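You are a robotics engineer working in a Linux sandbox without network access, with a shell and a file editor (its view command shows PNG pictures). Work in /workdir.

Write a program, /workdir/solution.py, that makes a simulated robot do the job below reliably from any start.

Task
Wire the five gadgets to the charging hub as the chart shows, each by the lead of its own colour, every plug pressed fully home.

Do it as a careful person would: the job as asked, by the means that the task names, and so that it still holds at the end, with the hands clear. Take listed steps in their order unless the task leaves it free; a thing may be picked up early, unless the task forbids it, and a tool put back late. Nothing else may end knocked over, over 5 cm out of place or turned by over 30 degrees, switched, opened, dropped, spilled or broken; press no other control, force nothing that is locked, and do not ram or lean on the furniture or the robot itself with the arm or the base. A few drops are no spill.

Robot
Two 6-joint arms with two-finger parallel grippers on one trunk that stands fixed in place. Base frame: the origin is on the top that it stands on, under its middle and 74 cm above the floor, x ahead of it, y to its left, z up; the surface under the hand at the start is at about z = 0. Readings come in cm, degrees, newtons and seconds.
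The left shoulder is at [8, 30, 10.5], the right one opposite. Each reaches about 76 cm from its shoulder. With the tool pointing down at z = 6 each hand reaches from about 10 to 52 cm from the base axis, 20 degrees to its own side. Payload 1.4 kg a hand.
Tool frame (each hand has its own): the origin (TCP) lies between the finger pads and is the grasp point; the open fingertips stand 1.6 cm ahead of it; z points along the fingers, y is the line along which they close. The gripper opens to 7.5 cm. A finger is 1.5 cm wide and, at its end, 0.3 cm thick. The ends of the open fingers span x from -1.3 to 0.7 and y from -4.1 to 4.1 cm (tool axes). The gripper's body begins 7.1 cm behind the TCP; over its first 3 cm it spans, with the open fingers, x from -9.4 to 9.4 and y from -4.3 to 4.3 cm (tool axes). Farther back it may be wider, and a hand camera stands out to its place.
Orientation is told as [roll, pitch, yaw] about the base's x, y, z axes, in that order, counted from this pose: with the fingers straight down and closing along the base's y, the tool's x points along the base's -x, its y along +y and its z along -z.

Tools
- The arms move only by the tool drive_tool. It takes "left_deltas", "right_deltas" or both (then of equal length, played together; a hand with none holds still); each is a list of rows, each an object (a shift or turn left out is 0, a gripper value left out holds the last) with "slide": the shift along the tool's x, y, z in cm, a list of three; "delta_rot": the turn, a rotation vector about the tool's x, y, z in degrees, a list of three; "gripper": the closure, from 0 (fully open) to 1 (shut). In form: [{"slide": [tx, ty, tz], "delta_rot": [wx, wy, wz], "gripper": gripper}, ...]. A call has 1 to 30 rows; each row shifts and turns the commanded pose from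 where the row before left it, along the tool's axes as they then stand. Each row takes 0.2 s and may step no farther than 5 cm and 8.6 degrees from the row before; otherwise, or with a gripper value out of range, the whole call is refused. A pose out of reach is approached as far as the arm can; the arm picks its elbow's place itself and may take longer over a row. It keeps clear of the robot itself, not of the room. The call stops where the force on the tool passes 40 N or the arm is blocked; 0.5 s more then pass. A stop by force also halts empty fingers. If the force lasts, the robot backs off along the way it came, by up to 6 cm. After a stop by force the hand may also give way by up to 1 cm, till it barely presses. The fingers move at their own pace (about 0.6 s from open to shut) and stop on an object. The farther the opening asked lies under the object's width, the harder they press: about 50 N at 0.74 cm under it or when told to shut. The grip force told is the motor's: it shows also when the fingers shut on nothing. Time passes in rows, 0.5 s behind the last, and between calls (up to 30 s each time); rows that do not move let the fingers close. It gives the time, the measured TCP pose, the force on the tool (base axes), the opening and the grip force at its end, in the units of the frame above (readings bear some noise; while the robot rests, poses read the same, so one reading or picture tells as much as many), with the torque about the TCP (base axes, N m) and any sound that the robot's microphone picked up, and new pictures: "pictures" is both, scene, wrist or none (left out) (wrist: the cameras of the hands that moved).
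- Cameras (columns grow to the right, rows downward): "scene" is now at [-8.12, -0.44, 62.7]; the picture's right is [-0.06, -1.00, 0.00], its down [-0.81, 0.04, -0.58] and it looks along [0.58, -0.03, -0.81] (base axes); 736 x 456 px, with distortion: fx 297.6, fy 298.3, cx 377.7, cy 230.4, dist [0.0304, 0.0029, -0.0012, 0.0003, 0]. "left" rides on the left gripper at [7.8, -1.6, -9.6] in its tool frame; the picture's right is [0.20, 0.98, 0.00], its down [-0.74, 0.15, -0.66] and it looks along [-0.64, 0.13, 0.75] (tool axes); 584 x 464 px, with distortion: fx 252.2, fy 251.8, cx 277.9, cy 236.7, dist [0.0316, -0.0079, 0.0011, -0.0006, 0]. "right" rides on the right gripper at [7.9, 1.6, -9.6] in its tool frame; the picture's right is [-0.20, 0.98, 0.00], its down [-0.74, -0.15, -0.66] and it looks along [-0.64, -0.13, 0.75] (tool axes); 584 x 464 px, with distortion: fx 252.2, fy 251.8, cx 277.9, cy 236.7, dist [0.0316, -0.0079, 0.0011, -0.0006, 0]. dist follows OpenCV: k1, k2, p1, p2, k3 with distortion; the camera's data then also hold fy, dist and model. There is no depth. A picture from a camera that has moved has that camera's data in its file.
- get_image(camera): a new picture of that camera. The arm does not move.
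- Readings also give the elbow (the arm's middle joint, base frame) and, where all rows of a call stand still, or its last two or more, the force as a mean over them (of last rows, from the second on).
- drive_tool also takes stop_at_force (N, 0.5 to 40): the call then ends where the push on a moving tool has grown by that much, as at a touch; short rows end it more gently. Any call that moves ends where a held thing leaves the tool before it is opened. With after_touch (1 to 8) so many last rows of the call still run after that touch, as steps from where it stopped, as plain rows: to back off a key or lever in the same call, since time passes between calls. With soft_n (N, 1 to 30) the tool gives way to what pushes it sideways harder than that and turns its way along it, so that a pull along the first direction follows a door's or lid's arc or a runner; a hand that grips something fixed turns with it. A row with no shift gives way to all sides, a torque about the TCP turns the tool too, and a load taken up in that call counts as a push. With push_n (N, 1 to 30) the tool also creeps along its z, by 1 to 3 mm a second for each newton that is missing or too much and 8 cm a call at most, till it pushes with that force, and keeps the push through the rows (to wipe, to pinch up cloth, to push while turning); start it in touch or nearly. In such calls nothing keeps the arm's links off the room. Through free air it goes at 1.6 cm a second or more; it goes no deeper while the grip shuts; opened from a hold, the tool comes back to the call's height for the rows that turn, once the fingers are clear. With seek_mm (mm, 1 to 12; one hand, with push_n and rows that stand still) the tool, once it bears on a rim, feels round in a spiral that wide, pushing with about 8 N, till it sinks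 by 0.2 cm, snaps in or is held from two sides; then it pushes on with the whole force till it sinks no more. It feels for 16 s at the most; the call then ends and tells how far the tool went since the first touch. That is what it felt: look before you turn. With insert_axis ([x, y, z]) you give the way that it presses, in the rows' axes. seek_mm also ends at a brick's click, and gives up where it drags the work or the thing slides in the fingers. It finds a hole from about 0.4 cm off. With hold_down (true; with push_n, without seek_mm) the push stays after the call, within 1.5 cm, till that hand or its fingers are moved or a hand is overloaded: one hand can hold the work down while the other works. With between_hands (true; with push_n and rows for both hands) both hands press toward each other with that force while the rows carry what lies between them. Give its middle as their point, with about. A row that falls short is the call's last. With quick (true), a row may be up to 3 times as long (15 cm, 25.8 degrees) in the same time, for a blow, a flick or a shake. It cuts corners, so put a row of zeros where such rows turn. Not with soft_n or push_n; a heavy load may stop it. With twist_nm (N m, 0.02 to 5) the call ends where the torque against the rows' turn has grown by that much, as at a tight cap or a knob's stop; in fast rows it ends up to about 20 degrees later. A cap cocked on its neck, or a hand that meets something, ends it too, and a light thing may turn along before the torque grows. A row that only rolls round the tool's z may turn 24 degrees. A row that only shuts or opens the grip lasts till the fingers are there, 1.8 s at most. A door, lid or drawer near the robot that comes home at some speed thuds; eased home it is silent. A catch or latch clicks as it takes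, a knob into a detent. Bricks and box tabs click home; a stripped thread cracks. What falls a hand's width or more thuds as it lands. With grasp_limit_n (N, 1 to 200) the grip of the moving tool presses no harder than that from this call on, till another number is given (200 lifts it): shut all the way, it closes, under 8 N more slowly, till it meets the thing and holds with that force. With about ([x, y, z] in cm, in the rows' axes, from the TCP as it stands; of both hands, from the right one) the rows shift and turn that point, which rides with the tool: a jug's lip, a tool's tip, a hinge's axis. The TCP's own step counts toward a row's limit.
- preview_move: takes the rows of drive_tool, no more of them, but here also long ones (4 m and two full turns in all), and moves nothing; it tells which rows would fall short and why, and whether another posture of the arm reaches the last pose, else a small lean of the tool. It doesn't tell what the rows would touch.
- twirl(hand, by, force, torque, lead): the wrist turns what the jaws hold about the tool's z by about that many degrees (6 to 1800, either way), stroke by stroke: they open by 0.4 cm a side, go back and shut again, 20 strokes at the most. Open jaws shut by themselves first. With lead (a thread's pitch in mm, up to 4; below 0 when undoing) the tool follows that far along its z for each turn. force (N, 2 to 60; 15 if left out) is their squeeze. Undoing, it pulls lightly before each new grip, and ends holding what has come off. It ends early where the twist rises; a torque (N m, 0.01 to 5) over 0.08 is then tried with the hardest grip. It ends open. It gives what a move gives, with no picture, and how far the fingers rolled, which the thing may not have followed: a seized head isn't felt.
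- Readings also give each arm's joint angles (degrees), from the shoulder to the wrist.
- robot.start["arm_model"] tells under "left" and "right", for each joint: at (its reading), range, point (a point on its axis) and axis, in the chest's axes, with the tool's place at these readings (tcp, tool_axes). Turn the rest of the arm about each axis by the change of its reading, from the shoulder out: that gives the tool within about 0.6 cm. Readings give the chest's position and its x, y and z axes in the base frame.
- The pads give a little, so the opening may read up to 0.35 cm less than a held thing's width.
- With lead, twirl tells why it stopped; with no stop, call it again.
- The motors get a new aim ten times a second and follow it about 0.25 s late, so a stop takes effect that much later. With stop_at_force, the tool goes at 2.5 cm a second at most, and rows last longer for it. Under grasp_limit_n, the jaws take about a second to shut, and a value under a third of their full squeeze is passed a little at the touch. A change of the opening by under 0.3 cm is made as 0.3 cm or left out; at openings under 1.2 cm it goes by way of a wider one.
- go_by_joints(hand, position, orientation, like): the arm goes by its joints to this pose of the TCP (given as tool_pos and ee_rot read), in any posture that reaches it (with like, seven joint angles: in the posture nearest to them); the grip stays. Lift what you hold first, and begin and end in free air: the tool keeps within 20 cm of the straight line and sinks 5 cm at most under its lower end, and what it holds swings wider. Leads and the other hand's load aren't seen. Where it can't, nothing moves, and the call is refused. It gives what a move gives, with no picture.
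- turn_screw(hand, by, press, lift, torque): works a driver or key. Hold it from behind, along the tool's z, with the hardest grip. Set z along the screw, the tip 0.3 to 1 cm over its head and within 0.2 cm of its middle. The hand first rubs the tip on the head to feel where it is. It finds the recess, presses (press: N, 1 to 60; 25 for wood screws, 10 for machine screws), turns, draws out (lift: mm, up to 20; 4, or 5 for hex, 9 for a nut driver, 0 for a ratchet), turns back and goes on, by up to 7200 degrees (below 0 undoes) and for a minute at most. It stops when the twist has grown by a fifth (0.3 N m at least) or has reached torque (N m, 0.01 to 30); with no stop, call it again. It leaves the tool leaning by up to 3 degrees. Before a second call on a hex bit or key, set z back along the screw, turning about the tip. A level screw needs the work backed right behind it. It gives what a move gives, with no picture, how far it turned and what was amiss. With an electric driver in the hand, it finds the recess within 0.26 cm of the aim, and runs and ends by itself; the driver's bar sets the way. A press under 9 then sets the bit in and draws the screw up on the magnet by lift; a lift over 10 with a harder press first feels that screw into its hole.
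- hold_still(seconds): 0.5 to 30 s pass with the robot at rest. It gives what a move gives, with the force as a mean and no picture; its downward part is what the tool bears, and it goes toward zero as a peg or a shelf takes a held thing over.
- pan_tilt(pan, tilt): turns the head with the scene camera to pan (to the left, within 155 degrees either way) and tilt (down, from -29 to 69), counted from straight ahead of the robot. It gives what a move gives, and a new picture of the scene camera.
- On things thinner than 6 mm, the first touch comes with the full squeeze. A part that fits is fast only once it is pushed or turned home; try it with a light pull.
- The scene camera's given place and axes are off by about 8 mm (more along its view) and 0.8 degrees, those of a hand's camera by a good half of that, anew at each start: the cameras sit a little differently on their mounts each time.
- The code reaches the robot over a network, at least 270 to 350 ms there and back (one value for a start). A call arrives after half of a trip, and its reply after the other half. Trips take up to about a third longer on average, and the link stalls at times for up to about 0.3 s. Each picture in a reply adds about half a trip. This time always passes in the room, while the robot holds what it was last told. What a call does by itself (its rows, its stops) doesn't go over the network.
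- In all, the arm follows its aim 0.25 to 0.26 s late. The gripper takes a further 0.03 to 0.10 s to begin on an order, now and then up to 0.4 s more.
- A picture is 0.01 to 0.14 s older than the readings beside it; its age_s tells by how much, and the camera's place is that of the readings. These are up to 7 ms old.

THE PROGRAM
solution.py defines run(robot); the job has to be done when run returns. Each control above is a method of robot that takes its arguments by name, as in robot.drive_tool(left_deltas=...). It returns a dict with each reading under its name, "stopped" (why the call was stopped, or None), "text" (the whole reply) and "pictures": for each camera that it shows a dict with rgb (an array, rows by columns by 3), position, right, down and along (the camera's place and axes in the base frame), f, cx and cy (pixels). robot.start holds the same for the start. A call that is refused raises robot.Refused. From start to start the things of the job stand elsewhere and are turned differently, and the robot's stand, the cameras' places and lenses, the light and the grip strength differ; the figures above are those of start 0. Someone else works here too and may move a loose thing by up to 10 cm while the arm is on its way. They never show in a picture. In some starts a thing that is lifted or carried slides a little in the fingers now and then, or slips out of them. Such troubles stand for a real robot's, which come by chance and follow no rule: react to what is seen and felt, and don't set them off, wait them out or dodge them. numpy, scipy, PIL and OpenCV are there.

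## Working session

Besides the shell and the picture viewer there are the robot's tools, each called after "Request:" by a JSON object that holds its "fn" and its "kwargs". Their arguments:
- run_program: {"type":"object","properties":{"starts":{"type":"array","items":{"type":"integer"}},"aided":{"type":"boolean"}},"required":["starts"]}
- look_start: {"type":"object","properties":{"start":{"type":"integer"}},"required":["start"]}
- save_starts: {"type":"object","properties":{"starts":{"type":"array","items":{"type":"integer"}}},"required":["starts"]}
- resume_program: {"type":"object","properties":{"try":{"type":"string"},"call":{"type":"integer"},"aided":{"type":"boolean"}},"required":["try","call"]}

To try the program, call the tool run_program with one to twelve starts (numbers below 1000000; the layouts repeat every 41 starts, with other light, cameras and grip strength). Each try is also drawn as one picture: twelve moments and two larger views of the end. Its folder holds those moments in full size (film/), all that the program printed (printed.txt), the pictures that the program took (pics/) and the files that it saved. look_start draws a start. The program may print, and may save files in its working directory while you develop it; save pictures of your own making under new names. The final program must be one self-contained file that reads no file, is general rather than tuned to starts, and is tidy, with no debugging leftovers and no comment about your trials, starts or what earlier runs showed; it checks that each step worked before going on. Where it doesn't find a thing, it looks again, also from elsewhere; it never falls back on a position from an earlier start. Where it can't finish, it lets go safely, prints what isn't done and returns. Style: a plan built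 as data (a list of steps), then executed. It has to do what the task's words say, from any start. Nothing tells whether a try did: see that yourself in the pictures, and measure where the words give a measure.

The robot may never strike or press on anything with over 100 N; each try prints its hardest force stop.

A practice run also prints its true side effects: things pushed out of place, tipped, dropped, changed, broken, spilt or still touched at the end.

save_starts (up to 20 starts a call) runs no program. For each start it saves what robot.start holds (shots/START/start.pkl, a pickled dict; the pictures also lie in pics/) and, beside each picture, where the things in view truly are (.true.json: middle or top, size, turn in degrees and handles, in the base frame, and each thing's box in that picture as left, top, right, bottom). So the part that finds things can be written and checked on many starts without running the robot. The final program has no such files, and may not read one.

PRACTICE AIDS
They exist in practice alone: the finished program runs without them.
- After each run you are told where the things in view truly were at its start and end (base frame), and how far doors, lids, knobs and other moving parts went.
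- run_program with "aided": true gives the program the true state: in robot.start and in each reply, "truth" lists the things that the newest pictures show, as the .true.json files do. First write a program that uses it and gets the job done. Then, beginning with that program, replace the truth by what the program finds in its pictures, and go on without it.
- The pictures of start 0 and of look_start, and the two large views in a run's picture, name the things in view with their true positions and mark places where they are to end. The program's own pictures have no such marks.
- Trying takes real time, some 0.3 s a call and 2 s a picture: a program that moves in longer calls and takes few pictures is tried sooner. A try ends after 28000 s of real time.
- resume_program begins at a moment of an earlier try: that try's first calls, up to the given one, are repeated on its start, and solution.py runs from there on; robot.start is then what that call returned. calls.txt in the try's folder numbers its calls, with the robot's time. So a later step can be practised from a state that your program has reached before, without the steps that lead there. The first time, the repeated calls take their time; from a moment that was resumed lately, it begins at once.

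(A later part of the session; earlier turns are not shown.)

```bash
cd /workdir && ls && wc -l parts/*.py
```

```text
F0.pkl
V0.pkl
__pycache__
build.py
cal0.pkl
cal0.py
calls.pkl
dbg.py
devhead.py
devlib.py
ds.py
e1.py
e2.py
e3.py
e4.py
e5.py
e6.py
e7.py
ed.py
ev.py
faces.py
fake.py
final.py
fiterr.py
gauge2.py
geo.py
hubs.pkl
hv.py
kin.py
last.py
lay.py
lay2.py
lg.py
log.txt
mont.py
parts
pics
prog.py
res.sh
runs
sfm.py
shots
show.sh
solution.py
start0
t.py
t1.py
t2.py
t_cal.py
t_chk.py
t_close.py
t_face.py
t_g.py
t_held.py
t_plan.py
t_reach.py
t_res.py
t_sur.py
t_tab.py
t_tip.py
t_trace.py
t_tug.py
t_val.py
t_why.py
tips.py
tr.py
v
x.py
    23 parts/p0_head.py
   177 parts/p1_kin.py
   184 parts/p2_view.py
   341 parts/p3_things.py
   122 parts/p4_faces.py
   270 parts/p5_motion.py
   149 parts/p6_station.py
   238 parts/p7_gadgets.py
   540 parts/p8_plugs.py
    73 parts/p9_run.py
  2117 total
```

```bash
cd /workdir && cat parts/p0_head.py parts/p1_kin.py parts/p2_view.py
```

```text
"""Wires five gadgets to a charging hub as the wall chart shows.

The head camera finds the chart, the hub, the gadgets and the plugs.  Both arms are calibrated
against what their own cameras see.  The gadgets are stood against the rail behind them, which
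takes the push, and every plug is then picked up, lined up with its socket by the hand's camera
and pressed until it snaps home.  Lengths are in cm, angles in degrees, forces in newtons.
"""
import contextlib
import functools
import itertools
import re
from dataclasses import dataclass, replace

import cv2
import numpy as np
from PIL import Image, ImageDraw, ImageFont
from scipy.optimize import least_squares, minimize
from scipy.spatial.transform import Rotation


class Trouble(Exception):
    """A step did not work; it may be tried again after a new look."""


# ---------------------------------------------------------------- kinematics

SIDE = {"left": 1.0, "right": -1.0}
SHOULDER, UPPER_ARM, FOREARM, CRANK, WRIST = 2.0, 26.4, 24.5, 6.0, 7.4
TCP_FROM_WRIST = np.array([4.4, 0.0, 16.6])
JOINT_LOW = np.array([-145, -84, 6, -85, -85, -115.0])
JOINT_HIGH = np.array([145, 114, 170, 86, 85, 115.0])
STIFFNESS = np.radians([8000, 8000, 8000, 1000, 1000, 1000.0])  # N cm per degree
DOWN = np.diag([-1.0, 1.0, -1.0])
UP = np.array([0.0, 0.0, 1.0])


def rx(angle):
    c, s = np.cos(np.radians(angle)), np.sin(np.radians(angle))
    return np.array([[1, 0, 0], [0, c, -s], [0, s, c]])


def ry(angle):
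    c, s = np.cos(np.radians(angle)), np.sin(np.radians(angle))
    return np.array([[c, 0, s], [0, 1, 0], [-s, 0, c]])


def rz(angle):
    c, s = np.cos(np.radians(angle)), np.sin(np.radians(angle))
    return np.array([[c, -s, 0], [s, c, 0], [0, 0, 1]])


def turn(vector):
    return cv2.Rodrigues(np.radians(np.asarray(vector, float)))[0]


def turn_vector(matrix):
    return Rotation.from_matrix(matrix).as_rotvec(degrees=True)


def wrap(angle):
    return (angle + 180) % 360 - 180


def along(heading):
    return rz(heading)[:, 0]


def bearing(vector):
    return np.degrees(np.arctan2(vector[1], vector[0]))


def distance(a, b):
    """Distance on the table."""
    return np.hypot(a[0] - b[0], a[1] - b[1])


def aim(heading, tilt):
    """Tool axes with the fingers raised by tilt from straight down toward the heading."""
    return rz(heading) @ ry(-tilt) @ DOWN


def tilt_of(axes):
    return np.degrees(np.arctan2(-axes[2, 0], -axes[2, 2]))


def arm_base(hand):
    return np.array([6.0, 30.0 * SIDE[hand], 10.5])


def arm_links(hand, q):
    """The arm's corner points from the shoulder to the wrist, and the tool's axes."""
    axes = rz(q[0])
    shoulder = arm_base(hand) + axes[:, 0] * SHOULDER
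    axes = axes @ ry(q[1])
    elbow = shoulder + axes[:, 2] * UPPER_ARM
    axes = axes @ ry(q[2])
    crank = elbow - axes[:, 0] * CRANK
    forearm_end = crank + axes[:, 2] * FOREARM
    axes = axes @ ry(q[3])
    wrist = forearm_end + axes[:, 2] * WRIST
    return np.array([shoulder, elbow, crank, forearm_end, wrist]), axes @ rx(q[4]) @ rz(q[5])


def forward(hand, q):
    points, axes = arm_links(hand, q)
    return points[-1] + axes @ TCP_FROM_WRIST, axes


def inverse(hand, position, axes):
    """Joint angles for a tool pose with the wrist ahead of the arm's base, or None."""
    wrist = position - axes @ TCP_FROM_WRIST - arm_base(hand)
    swing = bearing(wrist)
    m = rz(-swing) @ axes
    pitch = (np.degrees(np.arctan2(m[0, 2], m[2, 2])) + 60) % 360 - 60
    out = np.hypot(wrist[0], wrist[1]) - SHOULDER - WRIST * np.sin(np.radians(pitch))
    up = wrist[2] - WRIST * np.cos(np.radians(pitch))
    lower = np.hypot(FOREARM, CRANK)
    cosine = (out ** 2 + up ** 2 - UPPER_ARM ** 2 - lower ** 2) / (2 * UPPER_ARM * lower)
    if abs(cosine) > 0.97:
        return None
    bend = np.arccos(cosine)
    shoulder = np.degrees(np.arctan2(out, up) - np.arctan2(lower * np.sin(bend), UPPER_ARM + lower * cosine))
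    elbow = np.degrees(bend + np.arctan2(CRANK, FOREARM))
    return np.array([swing, shoulder, elbow, pitch - shoulder - elbow,
                     np.degrees(np.arcsin(np.clip(-m[1, 2], -1, 1))), np.degrees(np.arctan2(m[1, 0], m[1, 1]))])


def read_joints(reply, hand):
    j, s = reply[hand + "_joint angles"], SIDE[hand]
    return np.array([-s * j[0], j[1], j[3], j[4], -s * (j[5] - 90), -s * j[6]])


def read_pose(reply, hand):
    axes = Rotation.from_euler("xyz", reply[hand + "_ee_rot"], degrees=True).as_matrix() @ DOWN
    return np.array(reply[hand + "_tool_pos"], float), axes


class ArmModel:
    """Maps an arm's joint readings to where its tool and its camera truly are."""

    # joint zeros, camera turn, camera shift, base shift, base tilt
    SPREAD = np.array([2.0] * 3 + [3.0] * 3 + [0.4] * 3 + [0.3] * 3 + [0.8] * 3 + [0.7] * 2)

    def __init__(self, hand, start):
        self.hand = hand
        self.errors = np.zeros(len(self.SPREAD))
        position, axes = read_pose(start, hand)
        view = View(start["pictures"][hand])
        self.mount = axes.T @ (view.position - position), axes.T @ view.axes

    def base(self):
        tilt = turn([*self.errors[15:17], 0])
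        return arm_base(self.hand) + self.errors[12:15] - tilt @ arm_base(self.hand), tilt

    def tool(self, q):
        shift, tilt = self.base()
        position, axes = forward(self.hand, q + self.errors[:6])
        return shift + tilt @ position, tilt @ axes

    def links(self, q):
        shift, tilt = self.base()
        points, axes = arm_links(self.hand, q + self.errors[:6])
        return shift + points @ tilt.T, tilt @ axes

    def camera_in_tool(self):
        return self.mount[0] + self.errors[9:12], turn(self.errors[6:9]) @ self.mount[1]

    def camera(self, q):
        position, axes = self.tool(q)
        offset, camera_axes = self.camera_in_tool()
        return position + axes @ offset, axes @ camera_axes

    def joints(self, position, axes):
        """The readings at which the tool truly has this pose, or None if it is out of reach."""
        shift, tilt = self.base()
        q = inverse(self.hand, tilt.T @ (position - shift), tilt.T @ axes)
        if q is None:
            return None
        q = q - self.errors[:6]
        return q if (q > JOINT_LOW).all() and (q < JOINT_HIGH).all() else None

    def lead_for_force(self, q, force, point):
        """How far each joint must be told beyond q to push with this force at this point of the tool."""
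        poses = [self.tool(q + nudge) for nudge in np.vstack([np.zeros(6), 0.01 * np.eye(6)])]
        places = np.array([position + axes @ point for position, axes in poses])
        return (places[1:] - places[0]) @ force / np.radians(0.01) / STIFFNESS


class HeadModel:
    """Corrects the given place of the head camera for how it sits on its mount."""

    SPREAD = np.array([0.7] * 3 + [0.6, 0.6, 1.0])

    def __init__(self):
        self.errors = np.zeros(len(self.SPREAD))

    def camera(self, picture):
        view = View(picture)
        return view.position + view.axes @ self.errors[3:], view.axes @ turn(self.errors[:3])


# ---------------------------------------------------------------- cameras and calibration

class View:
    """A picture with the place it was taken from."""

    def __init__(self, picture, pose=None):
        self.picture = picture
        self.rgb = np.ascontiguousarray(picture["rgb"])
        self.lens = np.array([[picture["f"], 0, picture["cx"]],
                              [0, picture.get("fy", picture["f"]), picture["cy"]], [0, 0, 1.0]])
        self.dist = np.array(picture.get("dist", [0] * 5), float)
        if pose is None:
            u, _, v = np.linalg.svd(np.array([picture["right"], picture["down"], picture["along"]], float).T)
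            pose = np.array(picture["position"], float), u @ v
        self.position, self.axes = pose

    def project(self, points):
        local = (points - self.position) @ self.axes
        depth = np.maximum(local[..., 2], 1e-3)
        x, y = np.clip(local[..., 0] / depth, -3, 3), np.clip(local[..., 1] / depth, -3, 3)
        k1, k2, p1, p2, k3 = self.dist
        r = np.minimum(x * x + y * y, 3.0)
        gain = 1 + r * (k1 + r * (k2 + r * k3))
        u = x * gain + 2 * p1 * x * y + p2 * (r + 2 * x * x)
        v = y * gain + 2 * p2 * x * y + p1 * (r + 2 * y * y)
        pixels = np.stack([self.lens[0, 0] * u + self.lens[0, 2], self.lens[1, 1] * v + self.lens[1, 2]], -1)
        return np.where(local[..., 2:] > 1.0, pixels, -1000.0)

    def local_rays(self, pixels):
        flat = cv2.undistortPoints(np.array(pixels, float).reshape(-1, 1, 2), self.lens, self.dist)[:, 0]
        rays = np.c_[flat, np.ones(len(flat))]
        return rays / np.linalg.norm(rays, axis=1, keepdims=True)

    def on_level(self, pixels, height):
        """Where the rays through these pixels cross a level plane."""
        rays = self.local_rays(pixels) @ self.axes.T
        return self.position + rays * ((height - self.position[2]) / np.minimum(rays[:, 2:], -1e-3))

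    def sample(self, points, image=None, outside=0):
        """The picture (or a map laid over it) at a grid of points."""
        pixels = self.project(points).astype(np.float32)
        return cv2.remap(self.rgb if image is None else image, pixels, None, cv2.INTER_LINEAR,
                         borderMode=cv2.BORDER_CONSTANT, borderValue=(outside,) * 4)

    def shows(self, points, border=0):
        pixels = self.project(points)
        return ((pixels >= border) & (pixels < np.array(self.rgb.shape[1::-1]) - border)).all(-1)


def plane_grid(origin, across, down, across_steps, down_steps):
    return origin + across_steps[None, :, None] * across + down_steps[:, None, None] * down


def matched_rays(views):
    """Features seen in two views: the two view numbers and the two rays in camera axes."""
    sift = cv2.SIFT_create(nfeatures=1500, contrastThreshold=0.012, enable_precise_upscale=True)
    features = []
    for view in views:
        grey = cv2.normalize(cv2.cvtColor(view.rgb, cv2.COLOR_RGB2GRAY), None, 0, 255, cv2.NORM_MINMAX)
        points, marks = sift.detectAndCompute(grey, None)
        marks = np.sqrt(marks / marks.sum(1, keepdims=True))
        features.append((view.local_rays([p.pt for p in points]), marks))
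    found = []
    for a, b in itertools.combinations(range(len(views)), 2):
        likeness = features[a][1] @ features[b][1].T
        rows = np.arange(len(likeness))
        best = likeness.argmax(1)
        first = likeness[rows, best]
        mutual = likeness.argmax(0)[best] == rows
        likeness[rows, best] = 0
        keep = mutual & (1 - first < 0.6 * (1 - likeness.max(1)))
        ray_a, ray_b = features[a][0][keep], features[b][0][best[keep]]
        miss = epipolar_miss(ray_a @ views[a].axes.T, ray_b @ views[b].axes.T, views[b].position - views[a].position)
        keep = (abs(miss) < 9) & (np.linalg.norm(ray_a - ray_b, axis=1) > 0.02)  # the hand's own fingers stand still
        if keep.sum() < 12:
            continue
        ray_a, ray_b = ray_a[keep], ray_b[keep]
        _, agree = cv2.findEssentialMat(ray_a[:, :2] / ray_a[:, 2:], ray_b[:, :2] / ray_b[:, 2:], np.eye(3),
                                        cv2.RANSAC, 0.99, 0.005)
        if agree is not None and agree.sum() >= 10:
            keep = agree[:, 0] > 0
            found.append(np.c_[np.full((keep.sum(), 2), (a, b)), ray_a[keep], ray_b[keep]])
    if not found:
        raise Trouble("the cameras have nothing in common to calibrate by")
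    found = np.vstack(found)
    return found[:, 0].astype(int), found[:, 1].astype(int), found[:, 2:5], found[:, 5:]


def epipolar_miss(ray_a, ray_b, baseline):
    """The angle by which two rays miss each other."""
    baseline = baseline / np.maximum(np.linalg.norm(baseline, axis=-1, keepdims=True), 1e-6)
    normal_a, normal_b = np.cross(baseline, ray_a), np.cross(baseline, ray_b)
    return np.degrees((normal_a * ray_b).sum(1) / np.sqrt((normal_a ** 2 + normal_b ** 2).sum(1) + 1e-6))


def crossing_points(place_a, ray_a, place_b, ray_b):
    cosine = (ray_a * ray_b).sum(1)
    baseline = place_b - place_a
    reach = ((baseline * ray_a).sum(1) - cosine * (baseline * ray_b).sum(1)) / (1 - cosine ** 2 + 1e-9)
    return place_a + ray_a * reach[:, None]


def find_table(points):
    """Picks out the points of the lowest well-filled plane near z = 0."""
    near = (abs(points[:, 2]) < 4) & (points[:, 0] > 5) & (points[:, 0] < 70)
    best, best_score = near, -np.inf
    for slope in itertools.product(np.arange(-0.04, 0.041, 0.005), repeat=2):
        height = points[near, 2] - points[near, :2] @ slope
        counts, edges = np.histogram(height, np.arange(-8, 8, 0.1))
        score = np.convolve(counts, [1, 2, 3, 3, 2, 1, 0, -1, -2, -2, -2], "full")[2:2 + len(counts)]
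        if score.max() > best_score:
            best_score = score.max()
            best = near & (abs(points[:, 2] - points[:, :2] @ slope - edges[score.argmax()]) < 0.5)
    return best


def calibrate(shots):
    """Fits the errors of the models so that all pictures agree and the table lies at z = 0.

    Each shot is (model, what the model needs to place the camera, picture).
    """
    models = list(dict.fromkeys(model for model, _, _ in shots))
    starts = np.cumsum([0] + [len(model.SPREAD) for model in models])
    play = [[0.02] * 6 if isinstance(model, HeadModel) else [0.2] * 3 + [0.07] * 3 for model, _, _ in shots]
    spread = np.concatenate([model.SPREAD for model in models] + play)
    a, b, local_a, local_b = matched_rays([View(picture, model.camera(at)) for model, at, picture in shots])

    def model_poses(values):
        for model, start in zip(models, starts):
            model.errors = values[start:start + len(model.SPREAD)].copy()
        poses = [model.camera(at) for model, at, _ in shots]
        return np.array([pose[0] for pose in poses]), np.array([pose[1] for pose in poses])

    def pose_slopes(values):
        places, axes = model_poses(values)
        slopes = np.c_[np.zeros((6 * len(shots), starts[-1])), np.eye(6 * len(shots))]
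        for k in range(starts[-1]):
            new_places, new_axes = model_poses(values + 1e-3 * np.eye(len(values))[k])
            slopes[:, k] = np.c_[turn_vector(new_axes @ axes.transpose(0, 2, 1)), new_places - places].ravel() / 1e-3
        return slopes

    def sight_lines(values):
        places, axes = model_poses(values)
        loose = values[starts[-1]:].reshape(-1, 6)
        places, axes = places + loose[:, 3:], Rotation.from_rotvec(loose[:, :3], degrees=True).as_matrix() @ axes
        return [places[a], np.einsum("nij,nj->ni", axes[a], local_a), places[b], np.einsum("nij,nj->ni", axes[b], local_b)]

    def misses(lines):
        return np.stack([epipolar_miss(lines[1], lines[3], lines[2] - lines[0]), crossing_points(*lines)[:, 2]])

    values = np.zeros(len(spread))
    on_table = np.zeros(len(a), bool)
    columns = np.c_[6 * a[:, None] + np.arange(6), 6 * b[:, None] + np.arange(6)]
    for step, width in enumerate([3, 2, 1, 0.6, 0.3, 0.2, 0.15, 0.15, 0.15, 0.12, 0.12, 0.12, 0.12]):
        lines = sight_lines(values)
        miss = misses(lines)
        points = crossing_points(*lines)
        blur = np.radians(0.12) * np.linalg.norm(points - lines[0], axis=1) / np.linalg.norm(
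            np.cross(lines[1], lines[3]), axis=1) + 0.05
        if step == 7:
            sharp = (abs(miss[0]) < 0.3) & (blur < 0.4)
            on_table[sharp] = find_table(points[sharp])
        slopes = []
        for end, k in itertools.product((0, 2), range(6)):
            moved = list(lines)
            if k < 3:
                moved[end + 1] = lines[end + 1] @ turn(1e-3 * np.eye(3)[k]).T
            else:
                moved[end] = lines[end] + 1e-3 * np.eye(3)[k - 3]
            slopes.append((misses(moved) - miss) / 1e-3)
        slopes = np.stack(slopes, -1)
        weight = np.stack([0.3 / (width ** 2 + miss[0] ** 2),
                           0.3 * on_table / (blur ** 2 + (miss[1] ** 2 if step > 7 else 0))])
        normal, pull = np.zeros((6 * len(shots),) * 2), np.zeros(6 * len(shots))
        np.add.at(normal, (columns[:, :, None], columns[:, None, :]), np.einsum("kn,kni,knj->nij", weight, slopes, slopes))
        np.add.at(pull, columns, np.einsum("kn,kni->ni", weight * miss, slopes))
        chain = pose_slopes(values)
        values = values - np.linalg.solve(chain.T @ normal @ chain + np.diag(spread ** -2.0),
                                          chain.T @ pull + values / spread ** 2)
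    good = abs(misses(sight_lines(values))[0]) < 0.25
    calibrate.debug = values[starts[-1]:].reshape(-1, 6), np.bincount(np.r_[a[good], b[good]], minlength=len(shots)), points, on_table, good  #DEV
    return np.bincount(np.r_[a[good], b[good]], minlength=len(shots))
```

```bash
cd /workdir && cat parts/p3_things.py
```

```text
# ---------------------------------------------------------------- the things and how they look

def block(x0, x1, width, z0, z1):
    return np.array(list(itertools.product((x0, x1), (-width / 2, width / 2), (z0, z1))), float)


def drum(radius, z0, z1):
    return np.array([radius * along(a) + z * UP for a in range(0, 360, 30) for z in (z0, z1)])


@dataclass(frozen=True)
class Face:
    """A printed side of a thing.  Its marks are (text, y, height on the side, width, height, ink)."""
    origin: tuple
    up: tuple
    width: float
    marks: tuple  # ink is above 0 if lighter than the ground, below 0 if darker


@dataclass(frozen=True)
class Body:
    """A thing with sockets.  Its x runs from the face, through its middle, to its back."""
    name: str
    depth: float
    width: float
    height: float
    solids: tuple  # the parts that have its colour
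    socket: str
    lettering: tuple
    socket_ys: tuple = (0.0,)
    lead: float = 40.0  # about how far apart its lead lets the two plugs lie

    @property
    def face(self):
        sockets = tuple((text, y, SOCKET_HEIGHT, *look) for y in self.socket_ys for text, *look in SOCKET_MARKS[self.socket])
        return Face((-self.depth / 2, 0, 0), (0, 0, 1), self.width, self.lettering + sockets)


@dataclass(frozen=True)
class PlugShape:
    """A plug.  Its x runs toward the metal tip and is 0 at the front of the handle."""
    width: float
    height: float
    length: float
    tip: float
    tip_width: float


SOCKET_HEIGHT = 2.8
RAIL_HEIGHT = 4.0
HUB_TAB = 1.9  # how far the tabs that hold the hub stand out from its sides
PORT_OFFSETS = {1: 7.2, 2: 3.6, 3: 0.0, 4: -3.6, 5: -7.2}
SOCKET_MARKS = {"wide": (("box", 1.5, 0.75, 0.5), ("box", 1.32, 0.57, 0.0)),
                "flat": (("box", 1.1, 0.5, 0.4), ("box", 0.88, 0.32, -0.7)),
                "round": (("dot", 0.8, 0.8, 0.4), ("dot", 0.58, 0.58, -0.7))}
PLUGS = {"wide": PlugShape(1.8, 1.0, 2.7, 0.9, 1.2),
         "flat": PlugShape(1.4, 0.9, 2.7, 0.7, 0.8),
         "round": PlugShape(1.2, 1.1, 2.7, 1.0, 0.55)}
HUB = Body("hub", 7.8, 19.6, 5.8, (block(-3.9, 3.9, 19.6, 0, 5.8),), "wide",
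           tuple((str(n), y, 4.8, 0.6 if n == 1 else 0.95, 1.65, 1) for n, y in PORT_OFFSETS.items()),
           tuple(PORT_OFFSETS.values()))
HUB_TOP = Face((0, 0, HUB.height), (1, 0, 0), HUB.width,
               (("USB CHARGING HUB  60 W", 0, 2.4, 13.7, 0.8, 0.8),
                *((str(n), y, -1.7, 1.0 if n == 1 else 1.5, 2.8, 1) for n, y in PORT_OFFSETS.items())))
GADGETS = {
    "red": Body("pocket radio", 6.0, 11.0, 8.5, (block(-3, 3, 11, 0, 7.5),), "round",
                (("RADIO", 0, 4.68, 4.83, 1.12, 1), ("5V IN", 0, 1.17, 2.4, 0.75, 1), ("box", 0, 6.47, 9.28, 1.0, 0.8),
                 *(("box", y, 1.2 + 0.5 * k, 2.4, 0.18, -0.6) for y in (-3.5, 3.5) for k in range(7)))),
    "blue": Body("battery pack", 8.5, 7.2, 13.8, (block(-4.25, 4.25, 7.2, 0, 11.2),), "flat",
                 (("BATTERY", 0, 4.68, 5.55, 0.92, 1), ("5V IN", 0, 1.17, 2.4, 0.75, 1), ("40000 mAh", 0, 8.17, 4.2, 0.62, 0.7)),
                 lead=27.0),
    "white": Body("wifi router", 6.5, 8.0, 14.5, (block(-3.25, 3.25, 8, 0, 9.7),), "flat",
                  (("ROUTER", 0, 4.67, 6.08, 1.08, -1), ("5V IN", 0, 1.17, 2.4, 0.75, -0.7), ("WIFI", 0, 6.67, 2.62, 0.92, -0.7),
                   *(("dot", y, 8.02, 0.43, 0.43, -0.8) for y in (1.53, 0.42, -0.71, -1.83))), lead=27.0),
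    "yellow": Body("emergency lantern", 8.2, 8.2, 15.0, (block(-4.1, 4.1, 8.2, 0, 5.8), drum(3.9, 13.2, 14.4)), "round",
                   (("LANTERN", 0, 4.66, 6.25, 0.92, -1), ("5V IN", 0, 1.17, 2.4, 0.75, -0.7))),
    "green": Body("mosquito trap", 8.8, 8.8, 13.5, (block(-4.4, 4.4, 8.8, 0, 5.8), drum(3.9, 11.7, 12.9)), "flat",
                  (("TRAP", 0, 4.67, 4.35, 1.15, 1), ("5V IN", 0, 1.17, 2.4, 0.75, 1)))}

WOOD = np.array([0.8, 0.56])  # the table's green and blue as shares of its red
# Colours as multiples of the table's own colour, which cancels the light and the camera's cast.
TINTS = {"red": (0.8, 0.33, 0.44), "blue": (0.28, 0.55, 1.35), "green": (0.45, 1.05, 0.97),
         "yellow": (1.3, 1.3, 0.55), "white": (1.2, 1.42, 1.92)}
# The share of its colour that a thin cord keeps in a head view.
CORD_LEVELS = {"red": 0.25, "blue": 0.35, "green": 0.25, "yellow": 0.45, "white": 0.6}


def placed(points, pose):
    return points @ rz(pose[2]).T + [pose[0], pose[1], 0]


def ramp(value, low, high):
    return np.clip((value - low) / (high - low), 0, 1)


def shares_against(relative):
    light = relative.mean(2)
    chroma = (relative - light[..., None]) / (light[..., None] + 0.03)
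    shares = {}
    for colour, tint in TINTS.items():
        direction = np.array(tint, np.float32) / np.float32(np.mean(tint)) - 1
        size = np.linalg.norm(direction)
        toward = chroma @ (direction / size)
        aside = np.sqrt(np.maximum((chroma ** 2).sum(2) - toward ** 2, 0))
        shares[colour] = ramp(toward - 1.7 * np.maximum(aside - 0.04, 0), 0, size) * ramp(light, 0.12, 0.25)
    strong = np.max([shares[colour] for colour in TINTS if colour != "white"], 0)
    shares["grey"] = shares["white"] * (1 - ramp(shares["blue"], 0.5, 0.75))
    shares["white"] = shares["grey"] * ramp(relative[..., 0], 0.45, 0.75)
    shares["bright white"] = shares["grey"] * ramp(relative[..., 0], 0.85, 1.05)
    brown = np.maximum(chroma[..., 0] - chroma[..., 2], 0)
    shares["dark"] = (1 - ramp(light + brown, 0.5, 0.65)) * (1 - ramp(strong, 0.4, 0.7))
    return {name: share.astype(np.float32) for name, share in shares.items()}


def colour_shares(view, centre, radius):
    """For each colour, how much of it every pixel holds.  The table round the centre is the reference."""
    steps = np.linspace(-radius, radius, 70)
    grid = plane_grid(np.array([centre[0], centre[1], 0]), along(0), along(90), steps, steps)
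    table = view.sample(grid)[view.shows(grid, 2)].astype(np.float32)
    table = table[(abs(table[:, 1:] - table[:, :1] * WOOD) < table[:, :1] * [0.12, 0.17]).all(1) & (table[:, 0] > 55)]
    if len(table) < 20:
        raise Trouble("the table is not in the picture")
    relative = view.rgb / np.median(table, axis=0)
    smooth = cv2.blur(relative, (3, 3))
    bare = (np.ptp(smooth, axis=2) < 0.16 * smooth.mean(2)) & (smooth.mean(2) > 0.45)
    bare = cv2.erode(bare.astype(np.float32), np.ones((5, 5)))
    nearby = (cv2.GaussianBlur(relative * bare[..., None], (0, 0), 14) + 0.05) / (
        cv2.GaussianBlur(bare, (0, 0), 14)[..., None] + 0.05)
    shares = shares_against(relative / nearby)
    blurred = shares_against(cv2.GaussianBlur(relative / nearby, (0, 0), 0.8))
    return shares | {colour + " cord": np.minimum(blurred[colour] / level, 1) for colour, level in CORD_LEVELS.items()}


def evidence(shares, colour):
    """+1 where a pixel has the colour, -1 where it shows bare table, 0 where something else may hide it."""
    other = np.max([shares[name] for name in (*TINTS, "dark") if name != colour], 0)
    own = ramp(shares[colour], 0.3, 0.7) if colour in ("white", "blue") else ramp(shares[colour], 0.2, 0.55)
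    return own - (1 - own) * (1 - ramp(other, 0.35, 0.7))


def covered(view, solids, grow=0):
    """The pixels that these convex solids cover."""
    mask = np.zeros(view.rgb.shape[:2], np.uint8)
    for solid in solids:
        pixels = view.project(solid)
        pixels = pixels[pixels[:, 0] > -999]
        if len(pixels) > 2:
            cv2.fillConvexPoly(mask, cv2.convexHull(np.round(pixels).astype(np.int32)), 1)
    return cv2.dilate(mask, np.ones((2 * grow + 1,) * 2, np.uint8)) > 0


class Outline:
    """Sums a map over the outline of a convex solid, smoothly in the solid's place."""

    STEPS = (np.arange(24) + 0.5) / 24

    def __init__(self, view, values):
        self.view = view
        self.rows = np.cumsum(values, 1, dtype=np.float32) - values / 2
        self.rows[[0, -1]] = 0

    def total(self, solid):
        corners = cv2.convexHull(self.view.project(solid).astype(np.float32))[:, 0]
        edges = np.roll(corners, -1, 0) - corners
        points = (corners[:, None] + edges[:, None] * self.STEPS[:, None]).astype(np.float32)
        sums = cv2.remap(self.rows, points, None, cv2.INTER_LINEAR, borderMode=cv2.BORDER_REPLICATE)
        return float(sums.mean(1) @ edges[:, 1])


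def best_fit(score, start, steps, rounds=120):
    start = np.array(start, float)
    result = minimize(lambda x: -score(x), start, method="Nelder-Mead",
                      options={"initial_simplex": np.vstack([start, start + np.diag(steps)]), "maxfev": rounds})
    return result.x, -result.fun


def fit_outlines(parts, pose, steps):
    """The pose on the table at which the parts, each (Outline, solid), cover most of their colours."""
    return best_fit(lambda p: sum(outline.total(placed(solid, p)) for outline, solid in parts), pose, steps)


def area(view, solid):
    return cv2.contourArea(cv2.convexHull(view.project(solid).astype(np.float32)))


def find_body(view, values, body, x_range, y_range):
    """The pose of the hub or a gadget in a head view, or None."""
    xs, ys = np.arange(*x_range), np.arange(*y_range)
    inner = np.vstack([solid.mean(0) + (solid - solid.mean(0)) * k for solid in body.solids for k in (0.4, 0.8)])
    score = np.mean([view.sample(plane_grid(point, along(0), along(90), xs, ys), values) for point in inner], 0)
    row, column = np.unravel_index(score.argmax(), score.shape)
    outline = Outline(view, values)
    parts = [(outline, solid) for solid in body.solids]
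    if body is HUB:
        place, total = best_fit(lambda p: outline.total(placed(body.solids[0], (*p, 0))), (xs[column], ys[row]), (1, 1))
        pose = np.r_[place, 0.0]
    else:
        pose, total = max((fit_outlines(parts, (xs[column], ys[row], h), (1, 1, 8)) for h in (-25, 0, 25)),
                          key=lambda fit: fit[1])
        if abs(body.depth - body.width) < 0.5:
            pose[2] = (pose[2] + 45) % 90 - 45
    share = total / sum(area(view, placed(solid, pose)) for solid in body.solids)
    return pose if share > (0.25 if body is HUB else 0.1) else None


def plug_solids(shape):
    """Handle and metal tip of a plug that lies on the table."""
    middle = shape.height / 2
    return (block(-shape.length, 0, shape.width - 0.1, 0.08, shape.height - 0.03),
            block(0.15, shape.tip, shape.tip_width, middle - 0.2, middle + 0.2))


def plug_kernel(cell):
    """Answers to a plug's handle in a map from above: filled, and bare on either side."""
    steps = np.arange(-round(3 / cell), round(3 / cell) + 1) * cell
    x, y = np.meshgrid(abs(steps), abs(steps))
    handle = (x < 1.3) & (y < 0.6)
    beside = (x < 2.2) & (y > 1.3) & (y < 1.9)
    return handle / handle.sum() - 0.8 * beside / beside.sum()


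@dataclass
class Sighting:
    """A plug as one picture shows it."""
    pose: np.ndarray
    quality: float  # about 1 for a clear plug with a lead behind it
    breadth: float  # the width of its handle

    @property
    def middle(self):
        return self.pose[:2] - 1.35 * along(self.pose[2])[:2]


def lead_behind(view, cord, middle, heading):
    """How plainly a lead runs back from a handle with this middle and heading."""
    steps = np.arange(0.6, 2.9, 0.25)
    lines = np.array([[middle - 1.9 * along(heading) - step * along(heading + bend) + rise * step * UP for step in steps]
                      for bend in range(-30, 31, 6) for rise in (-0.1, 0.2)])
    return np.sort(view.sample(lines, cord), 1)[:, :6].mean(1).max()


def find_plugs(view, shares, colour, shape, hidden, x_range, y_range, cell, count):
    """The likeliest plugs of one colour that lie on the table, best first."""
    own, cord = (np.where(hidden, np.float32(0), shares[name]) for name in (colour, colour + " cord"))
    xs, ys = np.arange(*x_range, cell), np.arange(*y_range, cell)
    above = view.sample(plane_grid(0.6 * UP, along(0), along(90), xs, ys),
                        np.minimum(own, shares["bright white"]) if colour == "white" else own)
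    kernel = plug_kernel(cell).astype(np.float32)
    centre = (len(kernel) - 1) / 2
    headings = np.arange(0, 180, 15)
    scores = np.array([cv2.filter2D(above, -1, cv2.warpAffine(
        kernel, cv2.getRotationMatrix2D((centre, centre), -float(h), 1), kernel.shape)) for h in headings])
    best = scores.max(0)
    metal = Outline(view, shares["grey"] - 0.4 - (own if colour != "white" else 0))
    handle, tip = plug_solids(shape)
    found = []
    for _ in range(count):
        row, column = np.unravel_index(best.argmax(), best.shape)
        strength = best[row, column]
        if strength < 0.2:
            break
        cv2.circle(best, (int(column), int(row)), int(1.5 / cell), 0, -1)
        middle = np.array([xs[column], ys[row], 0.5])
        heading = headings[scores[:, row, column].argmax()]
        heading = max((heading, heading + 180), key=lambda h: lead_behind(view, cord, middle, h))
        level = max(np.percentile(view.sample(plane_grid(
            middle, along(heading), along(heading + 90), np.linspace(-1, 1, 9), np.linspace(-0.4, 0.4, 5)), own), 50), 0.3)
        filled = np.minimum(own / level, 1)
        coloured = Outline(view, np.where(hidden, -0.3, 2 * filled - 1))
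        pose, total = fit_outlines([(coloured, handle), (metal, tip)],
                                   (*(middle + 1.35 * along(heading))[:2], heading), (0.3, 0.3, 8))
        middle = placed(np.array([-1.35, 0, 0.5]), pose)
        section = view.sample(plane_grid(middle, along(pose[2]), along(pose[2] + 90),
                                         np.linspace(-0.8, 0.8, 9), np.arange(-1.6, 1.65, 0.1)), own / level)
        quality = (min(total / area(view, placed(handle, pose)) / 0.6, 1) * min(strength / 0.4, 1)
                   * (0.5 + 0.5 * min(lead_behind(view, cord, middle, pose[2]) / 0.5, 1)))
        sighting = Sighting(np.array([*pose[:2], wrap(pose[2])]), quality, 0.1 * np.median(section.sum(0)) * level ** 0.5)
        if all(distance(sighting.middle, other.middle) > 1.1 for other in found):
            found.append(sighting)
    return sorted(found, key=lambda sighting: -sighting.quality)


def find_wall(view, shares, hub):
    """The y at which the table ends on the left, or at which the view does."""
    ys = np.arange(hub[1] + 25, hub[1] + 70, 0.5)
    grid = plane_grid(np.zeros(3), along(90), along(0), ys, np.arange(15.0, 70))
    bare = (view.sample(grid, np.max([shares[name] for name in (*TINTS, "grey", "dark")], 0), outside=1) < 0.3).mean(0)
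    return ys[bare > 0.2].max() if (bare > 0.2).any() else ys[0]


def read_chart(view, shares, hub):
    """The port of each colour: the chart has one row a port, each with a bar in the lead's colour."""
    grid = plane_grid(np.array([hub[0] + HUB.depth, hub[1], 0]), along(90), ry(30) @ UP,
                      np.arange(45, -45, -0.25), np.arange(55, 3, -0.25))
    bars = {}
    for colour in ("red", "blue", "green", "yellow"):
        filled = cv2.blur(view.sample(grid, np.maximum(evidence(shares, colour), 0)), (90, 15))[:-28]
        if filled.max() < 0.15:
            return None
        bars[colour] = np.unravel_index(filled.argmax(), filled.shape)
    order = sorted(bars, key=bars.get)
    rows, columns = np.array([bars[colour] for colour in order]).T
    gaps = np.diff(rows)
    if np.ptp(columns) > 25 or gaps.min() < 12:
        return None
    if gaps.max() > 1.5 * gaps.min():
        order.insert(gaps.argmax() + 1, "white")
    else:  # the white row is the first or the last: it is where one more number tag stands
        grey = cv2.GaussianBlur(view.sample(grid).mean(2).astype(np.float32), (0, 0), 2)
        middle = int(np.median(columns))

        def tag_strip(row):
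            return cv2.getRectSubPix(grey, (60, 21), (middle - 105.0, float(row)))

        usual = np.mean([tag_strip(row) for row in rows], 0)
        above, below = (cv2.matchTemplate(tag_strip(row), usual, cv2.TM_CCOEFF_NORMED).item()
                        for row in (rows[0] - gaps.mean(), rows[-1] + gaps.mean()))
        order.insert(0 if above > below else 4, "white")
    return {colour: port for port, colour in enumerate(order, 1)}


def body_hull(body, pose):
    return placed(block(-body.depth / 2, body.depth / 2, body.width, 0, body.height), pose)


def rail_x(hub):
    return hub[0] + HUB.depth / 2 + 0.25


def find_gadget(view, shares, colour, hub):
    values = evidence(shares, colour)
    rail = block(rail_x(hub), rail_x(hub) + 1, 100, 0, RAIL_HEIGHT) + [0, hub[1], 0]
    values[covered(view, [rail]) & (values < 0)] = 0
    rows, columns = np.mgrid[:values.shape[0], :values.shape[1]]
    floor = view.on_level(np.c_[columns.ravel(), rows.ravel()], 0).reshape(*values.shape, 3)
    if colour == "white":  # the chart's stand and the walls are white as well
        values[(floor[..., 0] > rail_x(hub) + 4) | (abs(floor[..., 1] - hub[1]) > 46)] = 0
    return find_body(view, values, GADGETS[colour], (hub[0] - 24, hub[0] + (5 if colour == "white" else 22)),
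                     (hub[1] - 56, hub[1] + 48))
```

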